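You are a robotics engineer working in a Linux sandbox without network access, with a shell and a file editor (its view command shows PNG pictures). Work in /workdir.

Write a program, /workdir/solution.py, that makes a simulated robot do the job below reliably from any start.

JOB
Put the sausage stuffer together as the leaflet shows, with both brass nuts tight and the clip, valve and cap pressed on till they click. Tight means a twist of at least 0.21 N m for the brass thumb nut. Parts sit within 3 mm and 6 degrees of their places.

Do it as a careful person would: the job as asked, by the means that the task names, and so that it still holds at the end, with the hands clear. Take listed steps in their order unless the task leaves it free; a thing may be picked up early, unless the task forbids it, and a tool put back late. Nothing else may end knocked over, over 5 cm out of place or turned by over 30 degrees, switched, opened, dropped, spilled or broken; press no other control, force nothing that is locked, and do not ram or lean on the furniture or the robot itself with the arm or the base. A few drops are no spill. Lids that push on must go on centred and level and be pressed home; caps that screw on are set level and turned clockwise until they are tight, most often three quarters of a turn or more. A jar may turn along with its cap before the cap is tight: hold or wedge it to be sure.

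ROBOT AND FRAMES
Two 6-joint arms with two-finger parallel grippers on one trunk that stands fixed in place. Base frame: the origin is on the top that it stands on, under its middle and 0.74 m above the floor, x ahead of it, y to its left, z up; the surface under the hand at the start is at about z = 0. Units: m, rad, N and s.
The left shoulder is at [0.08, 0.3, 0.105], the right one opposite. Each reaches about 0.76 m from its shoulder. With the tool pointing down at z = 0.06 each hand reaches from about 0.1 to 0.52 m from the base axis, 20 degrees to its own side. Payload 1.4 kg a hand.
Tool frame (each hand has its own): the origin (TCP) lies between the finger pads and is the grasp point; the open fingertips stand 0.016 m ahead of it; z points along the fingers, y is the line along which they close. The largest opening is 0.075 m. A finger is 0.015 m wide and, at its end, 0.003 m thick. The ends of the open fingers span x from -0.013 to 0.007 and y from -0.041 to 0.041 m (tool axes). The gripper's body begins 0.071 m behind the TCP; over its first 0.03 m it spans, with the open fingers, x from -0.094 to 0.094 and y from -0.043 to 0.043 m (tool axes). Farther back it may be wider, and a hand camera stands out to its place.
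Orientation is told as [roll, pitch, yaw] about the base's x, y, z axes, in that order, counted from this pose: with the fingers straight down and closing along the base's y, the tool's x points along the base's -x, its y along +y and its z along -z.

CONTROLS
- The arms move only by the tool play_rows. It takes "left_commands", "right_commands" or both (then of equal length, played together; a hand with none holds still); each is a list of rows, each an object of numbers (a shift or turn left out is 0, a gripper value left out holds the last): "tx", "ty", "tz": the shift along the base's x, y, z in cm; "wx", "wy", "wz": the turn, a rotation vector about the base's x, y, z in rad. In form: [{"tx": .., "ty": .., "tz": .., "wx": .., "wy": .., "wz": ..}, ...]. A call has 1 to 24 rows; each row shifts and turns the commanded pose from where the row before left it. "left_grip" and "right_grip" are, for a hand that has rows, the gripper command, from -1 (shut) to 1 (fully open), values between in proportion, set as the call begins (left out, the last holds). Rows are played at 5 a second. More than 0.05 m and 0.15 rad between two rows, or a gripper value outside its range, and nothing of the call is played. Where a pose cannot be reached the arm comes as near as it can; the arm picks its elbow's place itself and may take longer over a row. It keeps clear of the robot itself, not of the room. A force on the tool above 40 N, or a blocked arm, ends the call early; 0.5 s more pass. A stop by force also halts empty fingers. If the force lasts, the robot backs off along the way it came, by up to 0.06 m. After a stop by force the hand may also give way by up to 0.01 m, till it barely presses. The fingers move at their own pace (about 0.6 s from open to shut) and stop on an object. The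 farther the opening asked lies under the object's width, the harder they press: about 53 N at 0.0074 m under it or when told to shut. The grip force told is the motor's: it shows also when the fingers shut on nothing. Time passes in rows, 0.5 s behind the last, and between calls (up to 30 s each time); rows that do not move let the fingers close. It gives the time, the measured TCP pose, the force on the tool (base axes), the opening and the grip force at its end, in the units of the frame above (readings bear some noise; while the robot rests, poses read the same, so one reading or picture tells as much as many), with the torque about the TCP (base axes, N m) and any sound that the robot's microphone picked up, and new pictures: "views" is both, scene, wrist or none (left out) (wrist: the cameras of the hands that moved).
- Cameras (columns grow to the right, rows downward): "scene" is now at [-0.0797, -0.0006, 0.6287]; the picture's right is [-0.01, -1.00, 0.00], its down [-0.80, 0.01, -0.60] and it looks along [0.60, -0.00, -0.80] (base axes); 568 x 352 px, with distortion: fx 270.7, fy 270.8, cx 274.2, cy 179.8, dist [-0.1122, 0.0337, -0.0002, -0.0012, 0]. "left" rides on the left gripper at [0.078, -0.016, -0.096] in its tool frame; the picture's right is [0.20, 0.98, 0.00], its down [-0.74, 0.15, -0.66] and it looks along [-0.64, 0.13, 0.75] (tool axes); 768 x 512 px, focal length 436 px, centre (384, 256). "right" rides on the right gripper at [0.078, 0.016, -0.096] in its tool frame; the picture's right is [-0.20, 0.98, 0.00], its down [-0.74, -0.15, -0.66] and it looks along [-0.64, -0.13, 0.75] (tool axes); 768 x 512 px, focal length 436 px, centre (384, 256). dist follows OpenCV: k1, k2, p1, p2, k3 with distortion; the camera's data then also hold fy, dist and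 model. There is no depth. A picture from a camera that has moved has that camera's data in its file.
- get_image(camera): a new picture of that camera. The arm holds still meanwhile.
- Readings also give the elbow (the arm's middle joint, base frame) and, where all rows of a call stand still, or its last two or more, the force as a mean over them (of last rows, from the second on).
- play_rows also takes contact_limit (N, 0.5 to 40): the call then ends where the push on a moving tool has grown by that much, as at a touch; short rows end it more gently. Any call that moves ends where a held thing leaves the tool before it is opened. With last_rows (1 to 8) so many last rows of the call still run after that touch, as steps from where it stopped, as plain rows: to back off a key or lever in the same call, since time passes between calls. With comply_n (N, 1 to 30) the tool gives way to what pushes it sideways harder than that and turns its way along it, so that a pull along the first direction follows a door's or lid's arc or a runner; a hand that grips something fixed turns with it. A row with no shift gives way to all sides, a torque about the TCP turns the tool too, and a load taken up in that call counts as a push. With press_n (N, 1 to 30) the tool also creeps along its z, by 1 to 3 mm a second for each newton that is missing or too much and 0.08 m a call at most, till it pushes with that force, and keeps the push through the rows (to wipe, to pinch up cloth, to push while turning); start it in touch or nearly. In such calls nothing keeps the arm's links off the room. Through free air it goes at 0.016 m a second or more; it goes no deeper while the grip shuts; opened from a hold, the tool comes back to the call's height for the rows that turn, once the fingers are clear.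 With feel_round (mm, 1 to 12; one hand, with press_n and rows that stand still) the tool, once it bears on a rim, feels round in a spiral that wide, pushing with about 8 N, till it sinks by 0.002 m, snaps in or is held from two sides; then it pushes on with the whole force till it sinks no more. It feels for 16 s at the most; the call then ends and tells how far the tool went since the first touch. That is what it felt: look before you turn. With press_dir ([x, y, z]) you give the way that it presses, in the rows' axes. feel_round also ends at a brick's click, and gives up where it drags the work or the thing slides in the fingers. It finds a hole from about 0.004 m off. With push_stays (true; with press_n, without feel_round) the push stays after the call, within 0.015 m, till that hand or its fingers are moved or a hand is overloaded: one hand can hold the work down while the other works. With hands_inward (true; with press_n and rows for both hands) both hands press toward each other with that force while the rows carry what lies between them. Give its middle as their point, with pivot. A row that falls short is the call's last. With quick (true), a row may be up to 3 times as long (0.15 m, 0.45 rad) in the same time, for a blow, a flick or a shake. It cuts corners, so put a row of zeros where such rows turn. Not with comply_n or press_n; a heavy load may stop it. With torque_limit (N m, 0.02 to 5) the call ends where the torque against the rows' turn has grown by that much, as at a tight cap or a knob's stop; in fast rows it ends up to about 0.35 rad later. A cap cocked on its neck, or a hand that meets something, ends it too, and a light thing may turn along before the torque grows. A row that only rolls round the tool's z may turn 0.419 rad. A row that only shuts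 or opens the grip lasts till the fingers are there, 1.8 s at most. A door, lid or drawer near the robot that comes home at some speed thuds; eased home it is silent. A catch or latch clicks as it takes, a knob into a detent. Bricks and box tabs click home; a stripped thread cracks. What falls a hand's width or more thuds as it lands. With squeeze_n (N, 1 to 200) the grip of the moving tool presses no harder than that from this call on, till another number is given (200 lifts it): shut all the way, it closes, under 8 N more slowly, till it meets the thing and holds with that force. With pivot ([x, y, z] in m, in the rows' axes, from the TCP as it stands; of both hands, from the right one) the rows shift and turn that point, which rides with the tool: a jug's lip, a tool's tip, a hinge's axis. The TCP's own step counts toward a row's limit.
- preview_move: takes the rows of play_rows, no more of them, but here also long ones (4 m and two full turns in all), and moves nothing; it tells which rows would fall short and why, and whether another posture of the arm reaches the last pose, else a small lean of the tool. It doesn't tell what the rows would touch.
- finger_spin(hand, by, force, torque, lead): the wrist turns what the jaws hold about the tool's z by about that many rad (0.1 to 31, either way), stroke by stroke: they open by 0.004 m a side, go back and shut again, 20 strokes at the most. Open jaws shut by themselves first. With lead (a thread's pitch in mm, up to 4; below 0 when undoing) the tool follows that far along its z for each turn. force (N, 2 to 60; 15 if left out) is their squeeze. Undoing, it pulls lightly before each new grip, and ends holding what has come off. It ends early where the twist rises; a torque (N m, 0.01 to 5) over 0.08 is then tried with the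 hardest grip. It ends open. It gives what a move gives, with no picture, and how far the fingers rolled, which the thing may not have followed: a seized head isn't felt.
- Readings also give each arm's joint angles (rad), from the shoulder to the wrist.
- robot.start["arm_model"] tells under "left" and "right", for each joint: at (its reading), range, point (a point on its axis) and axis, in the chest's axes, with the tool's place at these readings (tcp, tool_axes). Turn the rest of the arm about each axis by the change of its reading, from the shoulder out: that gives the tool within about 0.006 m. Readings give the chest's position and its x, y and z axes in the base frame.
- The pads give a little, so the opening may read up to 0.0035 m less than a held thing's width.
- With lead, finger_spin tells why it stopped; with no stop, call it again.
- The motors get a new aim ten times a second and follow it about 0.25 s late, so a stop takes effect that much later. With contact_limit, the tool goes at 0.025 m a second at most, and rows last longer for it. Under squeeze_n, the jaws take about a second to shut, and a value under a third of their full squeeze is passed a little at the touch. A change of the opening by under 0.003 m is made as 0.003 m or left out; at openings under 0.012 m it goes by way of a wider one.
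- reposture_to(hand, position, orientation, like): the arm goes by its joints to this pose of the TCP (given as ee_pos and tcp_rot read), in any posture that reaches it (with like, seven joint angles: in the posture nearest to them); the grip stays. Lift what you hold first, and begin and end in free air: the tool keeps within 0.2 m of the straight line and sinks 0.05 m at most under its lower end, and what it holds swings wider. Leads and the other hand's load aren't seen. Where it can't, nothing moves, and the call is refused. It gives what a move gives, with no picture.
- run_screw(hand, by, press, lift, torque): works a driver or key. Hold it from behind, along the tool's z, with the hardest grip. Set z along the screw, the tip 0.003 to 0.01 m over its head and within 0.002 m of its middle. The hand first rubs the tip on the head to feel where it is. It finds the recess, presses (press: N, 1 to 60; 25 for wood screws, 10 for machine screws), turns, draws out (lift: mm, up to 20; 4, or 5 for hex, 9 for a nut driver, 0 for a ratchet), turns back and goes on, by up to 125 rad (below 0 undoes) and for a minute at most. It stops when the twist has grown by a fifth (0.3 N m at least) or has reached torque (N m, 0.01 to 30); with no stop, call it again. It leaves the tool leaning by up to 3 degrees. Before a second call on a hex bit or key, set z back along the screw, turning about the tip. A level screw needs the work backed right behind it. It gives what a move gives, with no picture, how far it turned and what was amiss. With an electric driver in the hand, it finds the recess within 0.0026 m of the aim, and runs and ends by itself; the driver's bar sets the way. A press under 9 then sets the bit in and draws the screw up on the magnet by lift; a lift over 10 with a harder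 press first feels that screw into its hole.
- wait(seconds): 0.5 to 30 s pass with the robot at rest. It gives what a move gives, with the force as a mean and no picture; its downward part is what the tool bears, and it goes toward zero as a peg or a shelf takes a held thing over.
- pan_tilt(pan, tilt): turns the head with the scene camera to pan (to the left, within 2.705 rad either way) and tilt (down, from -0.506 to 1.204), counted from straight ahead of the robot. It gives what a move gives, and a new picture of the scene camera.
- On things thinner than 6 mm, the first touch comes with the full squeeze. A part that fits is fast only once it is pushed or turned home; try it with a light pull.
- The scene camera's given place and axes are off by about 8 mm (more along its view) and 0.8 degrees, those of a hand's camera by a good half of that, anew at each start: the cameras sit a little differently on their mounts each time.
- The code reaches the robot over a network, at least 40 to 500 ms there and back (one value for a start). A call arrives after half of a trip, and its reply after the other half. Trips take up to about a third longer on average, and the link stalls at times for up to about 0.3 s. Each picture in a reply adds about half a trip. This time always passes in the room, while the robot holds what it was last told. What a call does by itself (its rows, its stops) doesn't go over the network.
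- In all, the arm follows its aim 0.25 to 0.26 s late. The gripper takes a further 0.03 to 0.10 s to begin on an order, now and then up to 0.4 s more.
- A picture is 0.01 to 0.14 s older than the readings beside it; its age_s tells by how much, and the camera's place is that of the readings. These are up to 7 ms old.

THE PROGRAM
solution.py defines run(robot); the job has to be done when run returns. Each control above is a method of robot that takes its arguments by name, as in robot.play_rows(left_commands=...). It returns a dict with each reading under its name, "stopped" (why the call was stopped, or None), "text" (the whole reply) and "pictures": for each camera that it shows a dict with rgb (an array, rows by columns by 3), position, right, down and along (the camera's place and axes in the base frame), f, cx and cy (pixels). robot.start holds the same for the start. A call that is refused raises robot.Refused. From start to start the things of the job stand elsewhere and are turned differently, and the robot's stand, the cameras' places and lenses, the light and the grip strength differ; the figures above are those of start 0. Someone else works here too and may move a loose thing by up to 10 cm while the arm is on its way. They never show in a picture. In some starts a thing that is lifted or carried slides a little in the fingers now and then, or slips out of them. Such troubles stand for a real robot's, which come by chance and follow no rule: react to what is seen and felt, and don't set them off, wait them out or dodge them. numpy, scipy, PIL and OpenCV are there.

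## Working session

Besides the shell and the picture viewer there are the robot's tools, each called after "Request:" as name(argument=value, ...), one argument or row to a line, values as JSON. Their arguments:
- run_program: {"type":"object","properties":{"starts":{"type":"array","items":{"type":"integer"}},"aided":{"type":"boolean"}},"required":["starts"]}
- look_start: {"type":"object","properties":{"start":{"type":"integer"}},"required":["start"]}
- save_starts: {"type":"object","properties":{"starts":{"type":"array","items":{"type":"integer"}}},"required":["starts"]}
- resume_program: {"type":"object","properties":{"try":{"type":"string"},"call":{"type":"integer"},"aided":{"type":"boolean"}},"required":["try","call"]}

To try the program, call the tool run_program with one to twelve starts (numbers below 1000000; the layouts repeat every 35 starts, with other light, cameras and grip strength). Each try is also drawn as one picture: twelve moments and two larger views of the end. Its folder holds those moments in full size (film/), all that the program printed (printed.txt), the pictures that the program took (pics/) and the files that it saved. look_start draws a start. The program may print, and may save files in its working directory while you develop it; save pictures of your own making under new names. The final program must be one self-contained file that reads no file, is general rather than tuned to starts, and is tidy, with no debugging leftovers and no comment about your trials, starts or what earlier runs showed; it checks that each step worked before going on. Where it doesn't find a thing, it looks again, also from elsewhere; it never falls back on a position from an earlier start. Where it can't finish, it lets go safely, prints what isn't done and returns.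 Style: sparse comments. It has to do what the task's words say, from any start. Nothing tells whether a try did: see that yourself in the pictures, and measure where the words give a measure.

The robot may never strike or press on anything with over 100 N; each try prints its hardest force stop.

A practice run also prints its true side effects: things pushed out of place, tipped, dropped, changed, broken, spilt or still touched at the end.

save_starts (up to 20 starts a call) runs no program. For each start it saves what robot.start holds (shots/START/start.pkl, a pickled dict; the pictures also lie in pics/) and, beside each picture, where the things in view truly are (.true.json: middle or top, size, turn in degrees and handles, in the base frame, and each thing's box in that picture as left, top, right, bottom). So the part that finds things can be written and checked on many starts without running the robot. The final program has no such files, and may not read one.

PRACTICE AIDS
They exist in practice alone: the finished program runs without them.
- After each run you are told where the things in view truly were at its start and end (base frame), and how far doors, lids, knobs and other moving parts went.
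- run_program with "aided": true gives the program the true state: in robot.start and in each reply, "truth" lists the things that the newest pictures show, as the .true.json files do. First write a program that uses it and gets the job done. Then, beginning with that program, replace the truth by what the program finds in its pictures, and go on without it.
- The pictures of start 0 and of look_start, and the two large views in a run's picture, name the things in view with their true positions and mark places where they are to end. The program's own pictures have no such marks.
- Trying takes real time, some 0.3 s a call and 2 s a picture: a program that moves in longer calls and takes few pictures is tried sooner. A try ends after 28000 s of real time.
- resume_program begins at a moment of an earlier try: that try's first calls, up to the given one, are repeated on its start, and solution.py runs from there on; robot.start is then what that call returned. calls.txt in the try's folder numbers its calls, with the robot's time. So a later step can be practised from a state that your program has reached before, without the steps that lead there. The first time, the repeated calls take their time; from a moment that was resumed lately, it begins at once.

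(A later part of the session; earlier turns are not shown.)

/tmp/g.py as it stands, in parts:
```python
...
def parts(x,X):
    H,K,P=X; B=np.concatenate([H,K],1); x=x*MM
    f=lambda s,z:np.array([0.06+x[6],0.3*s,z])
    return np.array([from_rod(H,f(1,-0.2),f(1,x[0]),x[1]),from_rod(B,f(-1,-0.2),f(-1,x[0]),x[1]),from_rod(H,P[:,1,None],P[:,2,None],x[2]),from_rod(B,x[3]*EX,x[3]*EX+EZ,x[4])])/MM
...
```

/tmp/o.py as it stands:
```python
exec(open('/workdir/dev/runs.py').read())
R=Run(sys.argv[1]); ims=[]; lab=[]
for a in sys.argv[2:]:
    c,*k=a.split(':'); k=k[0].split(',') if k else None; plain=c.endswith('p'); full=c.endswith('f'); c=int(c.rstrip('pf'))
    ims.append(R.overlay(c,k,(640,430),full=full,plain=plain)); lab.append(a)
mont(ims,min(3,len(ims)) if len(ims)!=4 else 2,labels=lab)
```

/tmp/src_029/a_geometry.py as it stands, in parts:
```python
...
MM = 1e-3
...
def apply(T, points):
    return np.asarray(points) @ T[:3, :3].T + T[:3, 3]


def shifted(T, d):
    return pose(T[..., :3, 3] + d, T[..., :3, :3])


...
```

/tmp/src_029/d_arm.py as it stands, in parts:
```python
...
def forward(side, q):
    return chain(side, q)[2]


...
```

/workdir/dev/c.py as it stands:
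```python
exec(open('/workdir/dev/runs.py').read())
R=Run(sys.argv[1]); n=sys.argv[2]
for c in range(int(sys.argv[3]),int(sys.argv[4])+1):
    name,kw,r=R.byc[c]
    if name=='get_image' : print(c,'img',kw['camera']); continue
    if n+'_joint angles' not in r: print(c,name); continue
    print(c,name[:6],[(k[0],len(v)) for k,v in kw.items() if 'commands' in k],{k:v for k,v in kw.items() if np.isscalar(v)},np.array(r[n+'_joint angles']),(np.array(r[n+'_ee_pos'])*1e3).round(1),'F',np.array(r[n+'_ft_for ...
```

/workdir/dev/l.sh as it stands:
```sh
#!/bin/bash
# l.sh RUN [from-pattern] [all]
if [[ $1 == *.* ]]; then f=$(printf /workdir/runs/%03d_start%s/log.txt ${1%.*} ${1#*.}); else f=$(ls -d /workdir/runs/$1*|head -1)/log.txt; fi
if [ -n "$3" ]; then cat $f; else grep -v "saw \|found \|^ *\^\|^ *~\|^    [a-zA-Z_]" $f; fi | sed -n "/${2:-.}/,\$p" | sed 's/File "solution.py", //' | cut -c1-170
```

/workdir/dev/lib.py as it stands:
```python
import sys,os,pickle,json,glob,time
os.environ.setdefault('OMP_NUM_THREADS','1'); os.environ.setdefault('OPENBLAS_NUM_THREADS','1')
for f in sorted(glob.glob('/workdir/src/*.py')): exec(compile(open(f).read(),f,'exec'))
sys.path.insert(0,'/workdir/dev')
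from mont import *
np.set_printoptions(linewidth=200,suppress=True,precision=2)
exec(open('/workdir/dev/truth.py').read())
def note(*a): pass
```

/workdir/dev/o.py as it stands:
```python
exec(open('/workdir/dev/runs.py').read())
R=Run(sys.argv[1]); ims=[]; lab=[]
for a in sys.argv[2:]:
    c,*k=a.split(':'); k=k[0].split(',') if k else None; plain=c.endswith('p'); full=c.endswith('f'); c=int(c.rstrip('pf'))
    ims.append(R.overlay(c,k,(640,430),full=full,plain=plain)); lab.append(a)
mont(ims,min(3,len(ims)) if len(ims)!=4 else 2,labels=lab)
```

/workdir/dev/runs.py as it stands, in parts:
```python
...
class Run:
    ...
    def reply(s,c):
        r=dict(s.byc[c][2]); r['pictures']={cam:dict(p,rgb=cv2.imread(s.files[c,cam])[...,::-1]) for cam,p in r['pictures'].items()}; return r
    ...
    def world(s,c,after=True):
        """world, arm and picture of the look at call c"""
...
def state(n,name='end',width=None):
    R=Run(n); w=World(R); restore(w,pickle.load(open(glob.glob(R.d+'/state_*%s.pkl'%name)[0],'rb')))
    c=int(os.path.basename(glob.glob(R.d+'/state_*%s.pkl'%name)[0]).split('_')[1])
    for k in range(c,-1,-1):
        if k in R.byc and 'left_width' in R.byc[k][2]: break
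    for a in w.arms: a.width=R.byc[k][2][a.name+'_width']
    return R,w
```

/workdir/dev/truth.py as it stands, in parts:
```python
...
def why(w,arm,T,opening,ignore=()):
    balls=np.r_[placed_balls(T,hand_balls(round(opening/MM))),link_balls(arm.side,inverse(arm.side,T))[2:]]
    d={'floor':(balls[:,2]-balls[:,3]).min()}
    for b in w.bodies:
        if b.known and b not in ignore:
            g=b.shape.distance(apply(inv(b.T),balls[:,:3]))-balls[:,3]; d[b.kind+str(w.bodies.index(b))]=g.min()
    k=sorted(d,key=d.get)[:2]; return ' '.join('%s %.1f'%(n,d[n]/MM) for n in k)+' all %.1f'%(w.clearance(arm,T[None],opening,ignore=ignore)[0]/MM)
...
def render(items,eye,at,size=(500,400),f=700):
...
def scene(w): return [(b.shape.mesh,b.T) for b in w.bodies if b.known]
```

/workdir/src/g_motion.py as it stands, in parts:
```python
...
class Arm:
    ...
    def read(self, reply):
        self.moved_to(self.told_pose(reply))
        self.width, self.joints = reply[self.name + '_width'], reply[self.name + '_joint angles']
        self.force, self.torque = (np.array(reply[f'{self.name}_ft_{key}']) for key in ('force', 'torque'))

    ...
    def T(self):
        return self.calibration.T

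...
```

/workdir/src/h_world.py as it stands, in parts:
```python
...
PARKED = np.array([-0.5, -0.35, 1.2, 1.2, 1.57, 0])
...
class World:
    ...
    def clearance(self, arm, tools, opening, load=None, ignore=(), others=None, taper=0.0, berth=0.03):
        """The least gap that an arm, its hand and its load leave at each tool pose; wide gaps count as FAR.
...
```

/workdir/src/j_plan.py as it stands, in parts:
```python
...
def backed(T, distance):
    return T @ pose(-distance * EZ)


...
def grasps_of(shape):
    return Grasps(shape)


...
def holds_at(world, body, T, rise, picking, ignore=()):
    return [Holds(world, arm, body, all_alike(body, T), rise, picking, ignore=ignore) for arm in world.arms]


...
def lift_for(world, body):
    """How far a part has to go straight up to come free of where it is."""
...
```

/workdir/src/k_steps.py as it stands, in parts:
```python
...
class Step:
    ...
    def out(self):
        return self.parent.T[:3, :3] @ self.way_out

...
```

```bash
cd /workdir; cat > /tmp/v.py <<'E'
exec(open('/workdir/dev/runs.py').read())
np.set_printoptions(precision=3,suppress=True,linewidth=200)
ims=[]
for n in ('32.21','32.25','32.26'):
    R,w=state(n,'end'); b=w['valve']
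    print(n,b.middle,'axis',b.T[:3,2],'frame',w['frame'].T[:3,3])
    ims.append(render(scene(w),b.middle+(-0.001,0,0.45),b.middle,(600,600),900))
cv2.imwrite('/tmp/m.png',np.concatenate(ims,1)[...,::-1])
E
python3 /tmp/v.py
```

```text
32.21 [ 0.472 -0.162  0.007] axis [ 0.992 -0.123  0.001] frame [ 0.424 -0.043  0.001]
32.25 [ 0.4   -0.348  0.007] axis [-0.067 -0.998  0.   ] frame [0.431 0.052 0.001]
32.26 [0.511 0.271 0.006] axis [-0.736 -0.677  0.002] frame [0.38  0.252 0.001]
```

View /tmp/m.png

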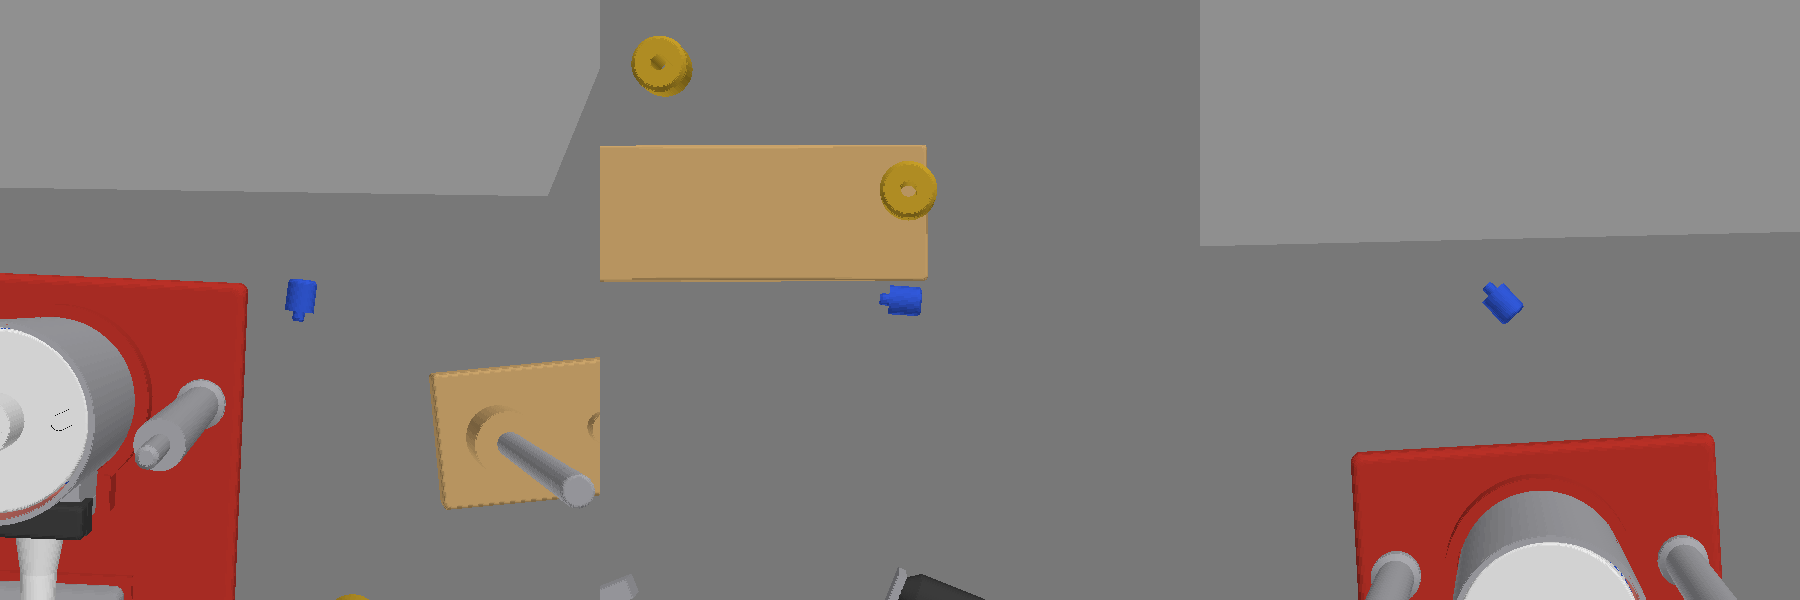

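```bash
cd /workdir; cat > /tmp/v.py <<'E'
exec(open('/workdir/dev/runs.py').read())
np.set_printoptions(precision=3,suppress=True,linewidth=200)
for n in ('32.21','32.26'):
    R,w=state(n,'end'); b=w['valve']; g=grasps_of(b.shape); print(n,len(g.poses),lift_for(w,b))
    for H in holds_at(w,b,b.T,lift_for(w,b),True):
        rows,cols=np.nonzero(np.isfinite(H.cost)); 
        if not len(rows): print(H.arm.name,'unreachable'); continue
        tools=H.parts[rows]@H.holds[cols]
        keys={}
        for k,T in enumerate(tools): keys.setdefault(tuple(np.round(T[:3,[0,2]].T.ravel(),1)),[]).append(k)
        res=[]
        for key,ks in keys.items():
            ks=ks[::6]; gp=w.clearance(H.arm,tools[ks],0.021,ignore=[b],others=[forward(-H.arm.side,PARKED)]); k=ks[gp.argmax()]
            res.append((gp.max(),key,k))
        res.sort(key=lambda r:-r[0])
        for gp,key,k in res[:7]:
            T=tools[k]; print(H.arm.name,'x',T[:3,0].round(2),'z',T[:3,2].round(2),'|',why(w,H.arm,T,0.021,[b]),'|',why(w,H.arm,backed(T,0.075),0.021,[b]),'|',why(w,H.arm,shifted(T,H.rise),0.014,[b]))
E
python3 /tmp/v.py; ls runs/032_start21/ runs/032_start21/film | head -40
```

```text
32.21 1510 [0.    0.    0.028]
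left unreachable
right x [-0.93  0.12 -0.34] z [ 0.34 -0.04 -0.94] | frame0 1.2 floor 1.9 all 1.2 | frame0 -5.8 barrel3 28.5 all -5.8 | frame0 1.2 barrel3 15.5 all 1.2
right x [-0.98  0.12 -0.17] z [ 0.17 -0.02 -0.98] | frame0 1.2 floor 1.7 all 1.2 | frame0 4.8 yoke4 34.8 all 4.8 | frame0 1.2 barrel3 22.5 all 1.2
right x [-0.86  0.11 -0.5 ] z [ 0.5  -0.06 -0.87] | frame0 -4.5 floor 2.2 all -4.5 | frame0 -6.2 barrel3 19.2 all -6.2 | frame0 -4.5 barrel3 5.7 all -4.5
32.26 1510 [0.    0.    0.028]
left x [-0.69 -0.64 -0.34] z [ 0.25  0.23 -0.94] | barrel3 0.2 floor 1.6 all 0.2 | frame0 -13.7 barrel3 23.2 all -13.7 | barrel3 0.3 frame0 2.5 all 0.3
left x [-0.72 -0.67 -0.17] z [ 0.13  0.12 -0.99] | barrel3 -2.3 leaflet1 -0.5 all -4.5 | frame0 14.3 pan7 30.2 all 14.3 | barrel3 6.7 leaflet1 10.0 all 6.0
left x [-0.64 -0.59 -0.5 ] z [ 0.37  0.34 -0.87] | frame0 -5.0 barrel3 -2.3 all -5.0 | frame0 -16.7 barrel3 8.2 all -16.7 | frame0 -5.0 barrel3 -2.3 all -5.0
right unreachable
runs/032_start21/:
calls.txt
film
film.png
log.pkl
log.txt
looks.pkl
pics
printed.txt
solution.py
state_0137_drip_pan.pkl
state_0200_barrel.pkl
state_0312_horn.pkl
state_0360_clip.pkl
state_0411_piston.pkl
state_0539_valve.pkl
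state_0588_end.pkl

runs/032_start21/film:
00_0s.png
01_52s.png
02_121s.png
03_180s.png
04_287s.png
05_415s.png
06_609s.png
07_761s.png
08_861s.png
09_1005s.png
10_1057s.png
11_1104s.png
```

```bash
cd /workdir; cat > dev/valve.py <<'E'
"""valve.py RUN... : hold and outcome of each valve insertion"""
exec(open('/workdir/dev/runs.py').read())
for run in sys.argv[1:]:
  for d in sorted(glob.glob('/workdir/runs/%03d_start*'%int(run)),key=lambda d:int(d.split('start')[1])):
    t=open(d+'/log.txt').read()
    if '===== valve' not in t or not os.path.exists(d+'/looks.pkl'): continue
    part=t.split('===== valve')[1].split('=====')[0]; R=Run('%s.%s'%(run,d.split('start')[1])); out=[]
    for l in part.split('\n'):
        m=re.match(r'#(\d+) \d+s +(move|probe|coaxed|slid|TROUBLE|reply.*snap|pressed)(.*)',l)
        if not m: continue
        if m[2]=='move': out.append('\n    M'+m[3][-5]); first=True
        elif m[2]=='probe':
            if first:
                w,arm,pic=R.world(max(k for k in R.looks if k<=int(m[1]))); a=[x for x in w.arms if x.held][0]
                out.append('%s lean %.0f off%s'%(a.name,np.degrees(np.arccos(-a.T[2,2])),(apply(a.held.local,(0,0,.0075))/MM).round()[[0,2]])); first=False
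            out.append('p%.1f'%float(m[3].split()[-1]))
        elif m[2]=='pressed':
            if not out[-1].startswith('P'): out.append('P')
        else: out.append({'coaxed':'c'+m[3].split(' ')[1] if m[3] else '','slid':'s','TROUBLE':'T:'+m[3][:40]}.get(m[2],'SNAP'))
    print(run,d.split('start')[1],*out)
E
python3 dev/valve.py 29 32 | cut -c1-200
```

```text
29 1 
    MF right lean 81 off[ 6. 14.] p2.4 s P SNAP P
29 2 
    M  
    MF right lean 52 off[-2. 17.] p-0.4 p0.5 p2.4 s P SNAP P
29 5 
    M  
    MF right lean 53 off[-3. 17.] p0.6 p0.2 p0.1 s P SNAP P
29 6 
    M  
    MF T: the fingers did not get round the valve 
    MF right lean 82 off[ 5. 14.] p-1.3 p3.3 s P SNAP P
29 7 
    M  T: there is no way to take the valve T: there is no way to take the valve T: there is no way to take the valve T: there is no way to take the valve T: there is no way to take the valve T: there
29 8 
    M  T: something is in the way of the valve T: something is in the way of the valve 
    M  
    MF left lean 53 off[-2. 15.] p-1.5 p0.5 p4.6 SNAP s
29 9 
    M  
    MF right lean 83 off[ 6. 13.] p0.6 p0.3 p5.7 s P SNAP P
29 10 
    M  
    MF right lean 82 off[ 6. 13.] p-0.1 p5.7 s P SNAP
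29 11 
    M  
    MF right lean 51 off[-1. 18.] p5.4 s P SNAP
32 7 
    M  
    MF right lean 82 off[ 5. 12.] p-0.7 c11 p6.3 s P SNAP P
32 12 
    M  
    MF T: the left arm would meet the robot 
    MF right lean 82 off[ 6. 14.] p-0.5 c11 p1.4 c0 s P SNAP P
32 14 
    MF T: the valve cannot be put there as it is  
    MF right lean 83 off[ 2. 13.] p-8.7 c11 p-9.1 c21 p-0.3 c1 p-1.4 c1 p4.0 s P p-5.0 c8 T: the valve cannot be put there as it is  
    MF T: the left arm would meet the robot 
    MF SNAP left lean 82 off[ 4. 14.] p4.7
32 19 
    M  T: the valve is not where it was 
    MF right lean 82 off[ 4. 12.] p-0.5 c11 p5.4 s P p1.9 c9 s P 
    MF T: the valve lies otherwise than planned f 
    MF SNAP s P left lean 40 off[ 5. 16.] p4.3 s P 
    MF s P right lean 30 off[ 2. 14.] p5.2 s P 
    MF s P right lean 65 off[ 6. 15.] p4.9 s P T: the valve is not where it was T: the valve is nowhere to be seen T: the valve is nowhere to be seen T: the valve is nowhere to be seen T: the valve is
32 21 T: there is no way to take the valve T: there is no way to take the valve T: there is no way to take the valve T: there is no way to take the valve T: there is no way to take the valve T: there 
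32 24 
    M  
    MF T: the valve cannot be put there as it is  
    MF T: the valve cannot be put there as it is  
    MF left lean 73 off[-1. 13.] p-0.4 c11 p-0.1 c21 p0.9 c21 p2.1 s P SNAP P
32 25 T: there is no way to take the valve 
    M  T: the fingers did not get round the valve 
    M  T: the valve lies otherwise than planned f 
    M  T: the valve lies otherwise than planned f 
    M  T: the fingers did not get round the valve 
    M  T: the fingers did not get round the valve T: there is no way to take the valve T: there is no way to take the valve
32 26 T: there is no way to take the valve T: there is no way to take the valve T: there is no way to take the valve T: there is no way to take the valve T: there is no way to take the valve T: there 
32 31 
    MF T: the valve cannot be put there as it is  
    MF right lean 82 off[ 3. 13.] p-1.1 c11 s P SNAP P
32 33 
    M  
    MF right lean 81 off[ 1. 11.] p-1.1 c11 p5.5 s P SNAP P
```

```bash
cd /workdir; dev/l.sh 32.20 "= horn" all | head -32; dev/l.sh 32.26 "= horn" | grep -v "rub " | head -40;  python3 dev/o.py 32.20 283:horn 283p:horn 283f
```

```text
#270 543s ===== horn
#271 543s move horn right True
#283 570s       MISSED horn sup 0.71 col 0.10 len 513 sur 2.1  
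#283 570s TROUBLE the horn is not where it was
#283 570s LOST horn
#293 590s search [0.18 0.23 0.  ] left
#294 590s       cand horn sup 0.84 col 0.94 len 508 sur 0.1 shown 1.00 apart 0.95 [167.89 231.03  11.89]
#294 590s       cand horn sup 0.28 col 0.28 len 422 sur 0.1 shown 0.58 apart 0.83 [ 86.15 222.08  11.96]
#294 590s FOUND horn [167.87 231.02  11.93] sup 0.84 col 0.94 len 508 sur 0.1 0
#299 602s inspect horn left
#300 602s       saw horn sup 0.85 col 0.81 len 783 sur 1.7  [-0.0 -0.4 -0.0 | 0.1 0.0 0.1]
#300 602s move horn right True
#311 623s       MISSED horn sup 0.65 col 0.10 len 503 sur 2.4  
#311 623s TROUBLE the horn is not where it was
#311 623s LOST horn
#321 644s search [0.18 0.23 0.  ] left
#322 644s       cand horn sup 0.27 col 0.35 len 546 sur 0.2 shown 0.78 apart 0.82 [ 85.87 231.64  11.96]
#322 644s       cand horn sup 0.85 col 0.94 len 507 sur 0.1 shown 1.00 apart 0.95 [167.82 230.96  11.9 ]
#322 644s FOUND horn [167.8  230.93  11.93] sup 0.85 col 0.94 len 507 sur 0.1 0
#327 656s inspect horn left
#328 656s       saw horn sup 0.85 col 0.78 len 796 sur 1.1  [-0.1 -0.2 -0.1 | 0.1 0.0 0.0]
#328 656s       MISSED clip sup 0.40 col 0.59 len 182 sur 0.7  
#328 656s move horn right True
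#339 677s       MISSED horn sup 0.65 col 0.12 len 523 sur 3.2  
#339 677s TROUBLE the horn is not where it was
#339 677s LOST horn
#349 698s search [0.18 0.23 0.  ] left
#350 698s       cand horn sup 0.83 col 0.95 len 519 sur 0.1 shown 1.00 apart 0.95 [167.66 231.02  11.9 ]
#350 698s       cand horn sup 0.27 col 0.26 len 525 sur 0.2 shown 0.72 apart 0.84 [ 85.78 231.92  11.94]
#350 698s FOUND horn [167.63 231.    11.93] sup 0.83 col 0.95 len 519 sur 0.1 0
#355 709s inspect horn left
#356 709s       saw horn sup 0.84 col 0.81 len 794 sur 1.0  [-0.1 -0.2 0.0 | 0.1 0.0 0.1]
#384 667s ===== horn
#385 667s move horn left False
#396 688s pick horn [-0.2 0.3 0.1 | 0.1 -0.1 0.1] opening 30.00
#399 692s       MISSED barrel sup 0.38 col 0.63 len 714 sur 1.9  
#399 692s pick horn [-0.4 0.6 0.3 | 0.2 -0.1 0.2] opening 30.00
#401 696s at grasp [ 0.01 -0.62  0.4 ]
#402 697s width 14.00 16
#420 724s look horn [0.8 -2.6 42.0 | -0.4 -0.4 -0.1]
#423 727s look horn [2.6 -1.9 38.2 | 0.3 0.2 1.7]
#424 730s    reply: stopped in row 8 (left hand): the force on the tool changed by as much as was asked
#427 731s look horn [0.9 0.4 32.4 | 2.7 0.4 0.6]
#427 731s probe True in by 1.59
#433 737s look horn [-0.8 0.5 33.5 | 8.2 1.1 0.2]
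#433 737s coaxed 2 [-0.8 0.5 33.5 | 8.2 1.1 0.2]
#436 741s look horn [0.4 -0.7 41.1 | -0.1 0.4 0.2]
#439 744s look horn [-0.9 -3.0 35.7 | -0.3 0.1 -0.1]
#442 747s look horn [-1.0 -2.7 31.1 | 4.3 0.0 0.5]
#442 747s probe False in by 3.05
#443 750s    reply: stopped in row 8 (left hand): the force on the tool changed by as much as was asked
#446 751s look horn [-1.0 -0.8 39.4 | 35.6 3.6 0.5]
#446 751s slid True
#446 751s TROUBLE the horn cannot be put there as it is held
#448 755s    reply: left hand would fall short: row 11, 12, 13, 14, 15, 16, 17, 18, 19, 20, 21, 22, 23, 24 (row 11: the arm would meet the other arm; short by 0.012 m and
#448 755s barred left left hand would fall short: row 11, 12, 13, 14, 15, 16, 17, 18, 19, 20, 21, 22, 23, 24 (row 11: the arm would meet the other arm; short by 0.012 m a
#448 755s TROUBLE the left arm would meet the robot
#449 766s TROUBLE there is no free path
#451 793s    reply: left hand would fall short: row 15, 16, 17, 18, 19, 20, 21, 22, 23, 24 (row 15: the arm would meet the other arm; short by 0.011 m and 0.07 rad; no cl
#451 793s barred left left hand would fall short: row 15, 16, 17, 18, 19, 20, 21, 22, 23, 24 (row 15: the arm would meet the other arm; short by 0.011 m and 0.07 rad; no 
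#451 793s TROUBLE the left arm would meet the robot
#460 818s    reply: stopped in row 5 (left hand): the force on the tool changed by as much as was asked
#461 819s put down [-0.72  0.5   4.69]
#463 820s    reply: stopped in row 3 (left hand): the force on the tool changed by as much as was asked
#464 821s put down [-1.11  1.12  1.24]
#476 838s inspect horn left
#477 838s move horn left False
#483 848s pick horn [-0.7 0.6 0.4 | 0.1 -0.2 0.2] opening 31.00
#485 851s pick horn [-1.0 0.8 0.7 | 0.2 -0.3 0.3] opening 31.00
#488 856s at grasp [ 0.52  0.66 -0.64]
#489 857s width 18.20 21
#507 885s       MISSED yoke sup 0.83 col 0.18 len 620 sur 0.7  
```

View /tmp/m.png

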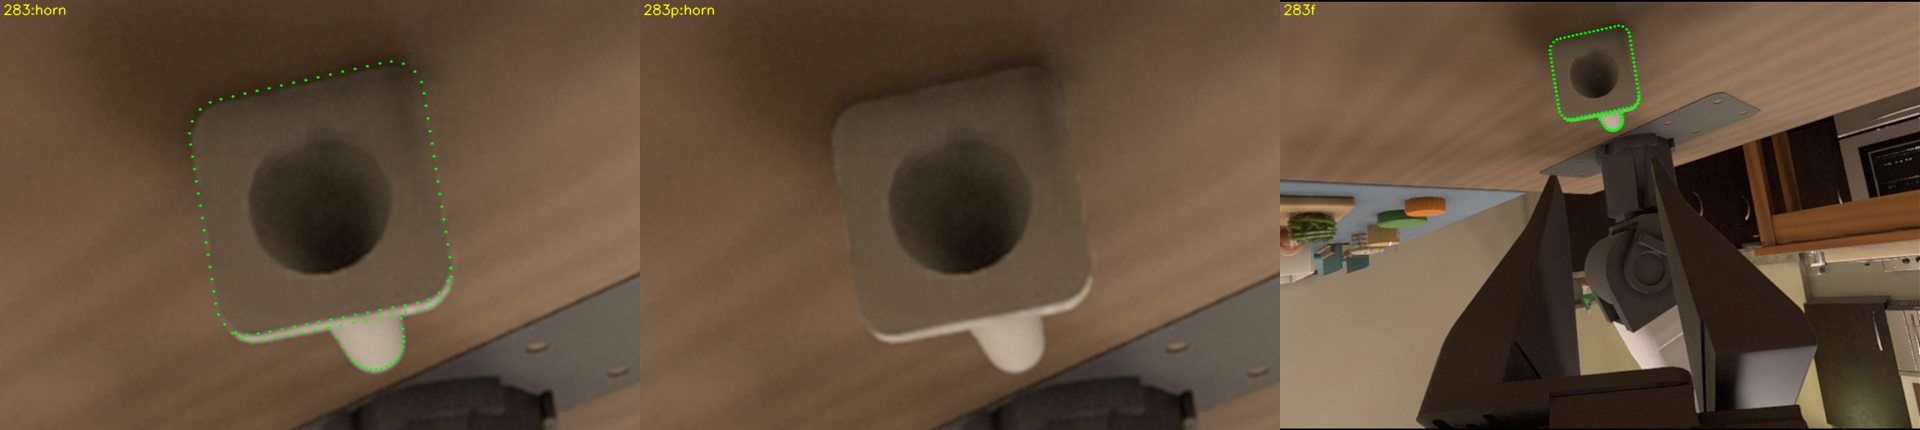

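```bash
cd /workdir; cat > dev/ins.py <<'E'
"""ins.py STEP RUN... : hold and outcome of each insertion of a step"""
exec(open('/workdir/dev/runs.py').read())
name=sys.argv[1]
for run in sys.argv[2:]:
  for d in sorted(glob.glob('/workdir/runs/%03d_start*'%int(run)),key=lambda d:int(d.split('start')[1])):
    t=open(d+'/log.txt').read()
    if '===== '+name not in t or not os.path.exists(d+'/looks.pkl'): continue
    part=t.split('===== '+name)[1].split('=====')[0]; R=Run('%s.%s'%(run,d.split('start')[1])); out=[]
    for l in part.split('\n'):
        m=re.match(r'#(\d+) \d+s +(move|width|probe|coaxed|slid|TROUBLE|reply.*snap|pressed)(.*)',l)
        if not m: continue
        if m[2]=='move': out.append('| M'+m[3][-5]); first=True
        elif m[2]=='width': out.append('w'+m[3].split()[-1])
        elif m[2]=='probe':
            if first:
                w,arm,pic=R.world(max(k for k in R.looks if k<=int(m[1]))); a=[x for x in w.arms if x.held][0]
                out.append('%s%.0f°'%(a.name[0],np.degrees(np.arccos(-a.T[2,2])))); first=False
            out.append('p%.0f'%float(m[3].split()[-1]))
        elif m[2]=='pressed':
            if not out[-1].startswith('P'): out.append('P')
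        else: out.append({'coaxed':'c'+m[3].split(' ')[1] if m[3] else '','slid':'s','TROUBLE':'T:'+m[3][5:24]}.get(m[2],'SNAP'))
    print('%s.%s'%(run,d.split('start')[1]),' '.join(out)[:210])
E
python3 dev/ins.py horn 31 32; python3 dev/ins.py horn 29 | cut -c1-110
```

```text
31.0 | M  w21 | MF w16 l10° p-1 c1 s
31.3 | MF T:left arm would meet | MF T:left arm would meet | M  w16 | MF w21 r40° p8 s
31.4 | MF w16 l20° p1 c2 p2 c4 s s s c23 s c23 s c23 T:horn cannot be put  | M  w16 | MF w16 r31° p4 s
31.9 | MF w21 l41° p1 c4 s
32.7 | MF w21 l40° p6 s
32.12 | M  w16 | MF w16 r10° p5 s
32.14 | M  w21 | MF w16 r10° p1 c2 s
32.19 | MF w21 l30° p4 s
32.20 | M  T:horn is not where i | M  T:horn is not where i | M  T:horn is not where i | M  T:horn is not where i | M  T:horn is not where i | M  T:horn is not where i | M  T:horn is not where i | M  T:horn is not wh
32.21 | MF w21 l41° p5 s
32.24 | MF T:left arm would meet | M  w16 | MF w21 r21° p2 c0 s
32.25 | MF w21 l41° p2 s
32.26 | MF w16 l30° p2 c2 p3 s T:horn cannot be put  T:left arm would meet T:e is no free path T:left arm would meet | MF w21 l31° p6 s
32.31 | M  w16 | MF w21 l40° p6 s
32.33 | MF w16 l20° p0 c1 s
29.0 | M  w21 T:horn did not come u | M  w16 | MF w21 l10° p-2 p2 p-2 p1 p-0 p1 s
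29.1 | MF w16 l20° p1 p0 p8 s s p1 p7 s s
29.2 | M  w16 | M  w16 | MF w16 r11° p-0 p2 p-2 s
29.3 | MF T:left arm would meet | MF T:left arm would meet | MF T:left arm would meet | MF w16 l21° p6 s
29.4 | MF w21 l30° p0 p3 s s p1 p-0 p-10 p-4 T:se is out of reach T:se is out of reach T:se is out of reach T:
29.5 | MF w21 r38° p6 s
29.6 | MF w21 l30° p6 s
29.7 | MF w21 l41° p-0 p6 s
29.8 | M  w16 | M  w16 T:thing is in the way T:horn does not show  | M  w21 | MF w16 r31° p5 s
29.9 | MF w21 l40° p5 s
29.10 | MF w21 l41° p5 s
29.11 | MF T:left arm would meet | MF w21 l30° p2 p3 s
```

```bash
cd /workdir; dev/l.sh 32.21 "= piston" | grep -v "rub " | head -14; python3 dev/c.py 32.21 left 430 437 | cut -c1-170; dev/l.sh 32.14 "= second nut" | grep -v "rub \|stroke opt" | head -34; dev/l.sh 32.21 "= drip" | head -8
```

```text
#411 760s ===== piston
#412 760s move piston left True
#423 786s pick piston [0.1 0.4 0.0 | -0.0 -0.0 0.1] opening 32.00
#425 790s pick piston [0.4 0.2 0.1 | -0.0 0.0 0.2] opening 32.00
#427 795s at grasp [ 1.22 -0.21  0.16]
#428 796s width 20.30 22
#435 814s    reply: stopped in row 4 (left hand): the held thing left the tool; the commanded pose is now the measured one
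#436 816s TROUBLE the left arm was stopped on its way: stopped in row 4 (left hand): the held thing left the tool; the commanded pose is now the measured one
#436 816s LOST piston
#441 823s search [0.3  0.15 0.  ] left
#451 844s search [ 0.08 -0.23  0.  ] right
#456 854s search [ 0.24 -0.29  0.  ] right
#462 866s search [ 0.5  -0.13  0.  ] right
#463 866s       cand piston sup 0.70 col 0.56 len 216 sur 0.4 shown 0.33 apart 1.00 [307.09 178.95  17.98]
430 img left
431 preview_move
432 play_r [('l', 24)] {} [ 0.07  0.03  0.    1.98  1.25  1.61 -0.27] [267.1 304.   85.6] F [4.4 0.  0.2] T [-0.07  0.04  0.  ] 
433 play_r [('l', 23)] {} [ 0.83 -0.12  0.    2.11  1.07  1.95 -1.71] [309.8 177.9 110.2] F [0.2 0.2 0.6] T [0.   0.04 0.04] 
434 repost [] {'hand': 'left'} [ 0.83 -0.12  0.    2.11  1.06  1.95 -1.71] [311.5 176.5 110.2] F [-0.8  0.9 -1.3] T [ 0.04 -0.04  0.  ] 
435 play_r [('l', 5)] {} [ 0.93 -0.05  0.    2.18  0.92  1.95 -1.76] [305.7 141.6  77. ] F [0.1 1.4 1.8] T [ 0.03 -0.03  0.06] S
436 repost [] {'hand': 'left'} [ 0.93 -0.04  0.    2.18  0.92  1.95 -1.76] [305.7 141.1  76. ] F [-1.   3.8 -1.4] T [-0.02  0.03 -0.03] 
437 img scene
#1180 2027s ===== second nut
#1181 2027s move nut right False
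#1187 2038s pick nut [0.0 -0.2 -0.0 | 0.0 0.0 -0.0] opening 41.40
#1190 2042s pick nut [0.3 -0.5 -0.2 | 0.0 0.0 -0.0] opening 41.40
#1194 2049s at grasp [0.83 0.18 0.15]
#1195 2050s width 27.00 27.40
#1200 2056s    reply: stopped in row 5 (right hand): the held thing left the tool; the commanded pose is now the measured one
#1201 2057s TROUBLE the right arm was stopped on its way: stopped in row 5 (right hand): the held thing left the tool; the commanded pose is now the measured one
#1201 2057s LOST nut
#1204 2060s search [ 0.4  -0.36  0.  ] right
#1205 2060s       cand nut sup 0.51 col 0.85 len 311 sur 1.0 shown 1.00 apart 0.98 [ 375.55 -350.18   13.69]
#1205 2060s       cand nut sup 0.32 col 0.64 len 67 sur 0.1 shown 0.36 apart 1.00 [ 445.15 -225.33   13.53]
#1210 2072s search [ 0.36 -0.34  0.  ] right
#1211 2072s       cand nut sup 0.57 col 0.92 len 305 sur 0.4 shown 1.00 apart 0.94 [ 375.13 -350.88   13.62]
#1211 2072s FOUND nut [ 375.1  -350.91   13.6 ] sup 0.57 col 0.92 len 305 sur 0.4 1
#1216 2086s inspect nut right
#1217 2086s move nut right False
#1223 2099s pick nut [0.2 0.7 0.3 | -0.0 0.0 0.1] opening 34.40
#1225 2102s pick nut [0.1 1.3 0.4 | -0.1 0.0 0.4] opening 34.40
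#1229 2109s at grasp [-0.45  0.91 -0.26]
#1230 2110s width 27.00 27.40
#1231 2112s    reply: stopped in row 7 (right hand): the held thing left the tool; the commanded pose is now the measured one
#1232 2113s TROUBLE the nut did not come up: stopped in row 7 (right hand): the held thing left the tool; the commanded pose is now the measured one
#1232 2113s LOST nut
#1237 2118s search [ 0.4  -0.33  0.  ] right
#1238 2118s       cand nut sup 0.91 col 0.46 len 51 sur 0.6 shown 0.14 apart 1.00 [ 439.24 -218.25   12.02]
#1238 2118s       cand nut sup 0.65 col 0.88 len 325 sur 0.7 shown 1.00 apart 0.99 [ 387.8  -338.57   22.35]
#1238 2118s FOUND nut [ 386.68 -337.78   24.04] sup 0.65 col 0.88 len 325 sur 0.7 0
#1242 2127s inspect nut right
#1243 2127s move nut right False
#1249 2140s pick nut [0.4 0.2 0.1 | -0.0 0.0 0.2] opening 34.40
#1251 2143s pick nut [0.4 0.2 0.2 | -0.1 0.0 0.5] opening 34.40
#1253 2147s at grasp [0.8  0.11 0.75]
#1254 2148s width 26.60 27.40
#137 321s ===== drip pan
#138 321s move pan right False
#145 337s pick pan [-0.4 -0.1 -0.0 | 0.0 -0.0 0.2] opening 64.00
#147 342s pick pan [-0.1 -0.2 -0.0 | 0.0 0.0 0.3] opening 64.00
#151 349s at grasp [-0.95  2.76 -1.84]
#151 349s TROUBLE the fingers did not get round the pan
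#158 365s inspect pan right
#159 365s move pan right False
```

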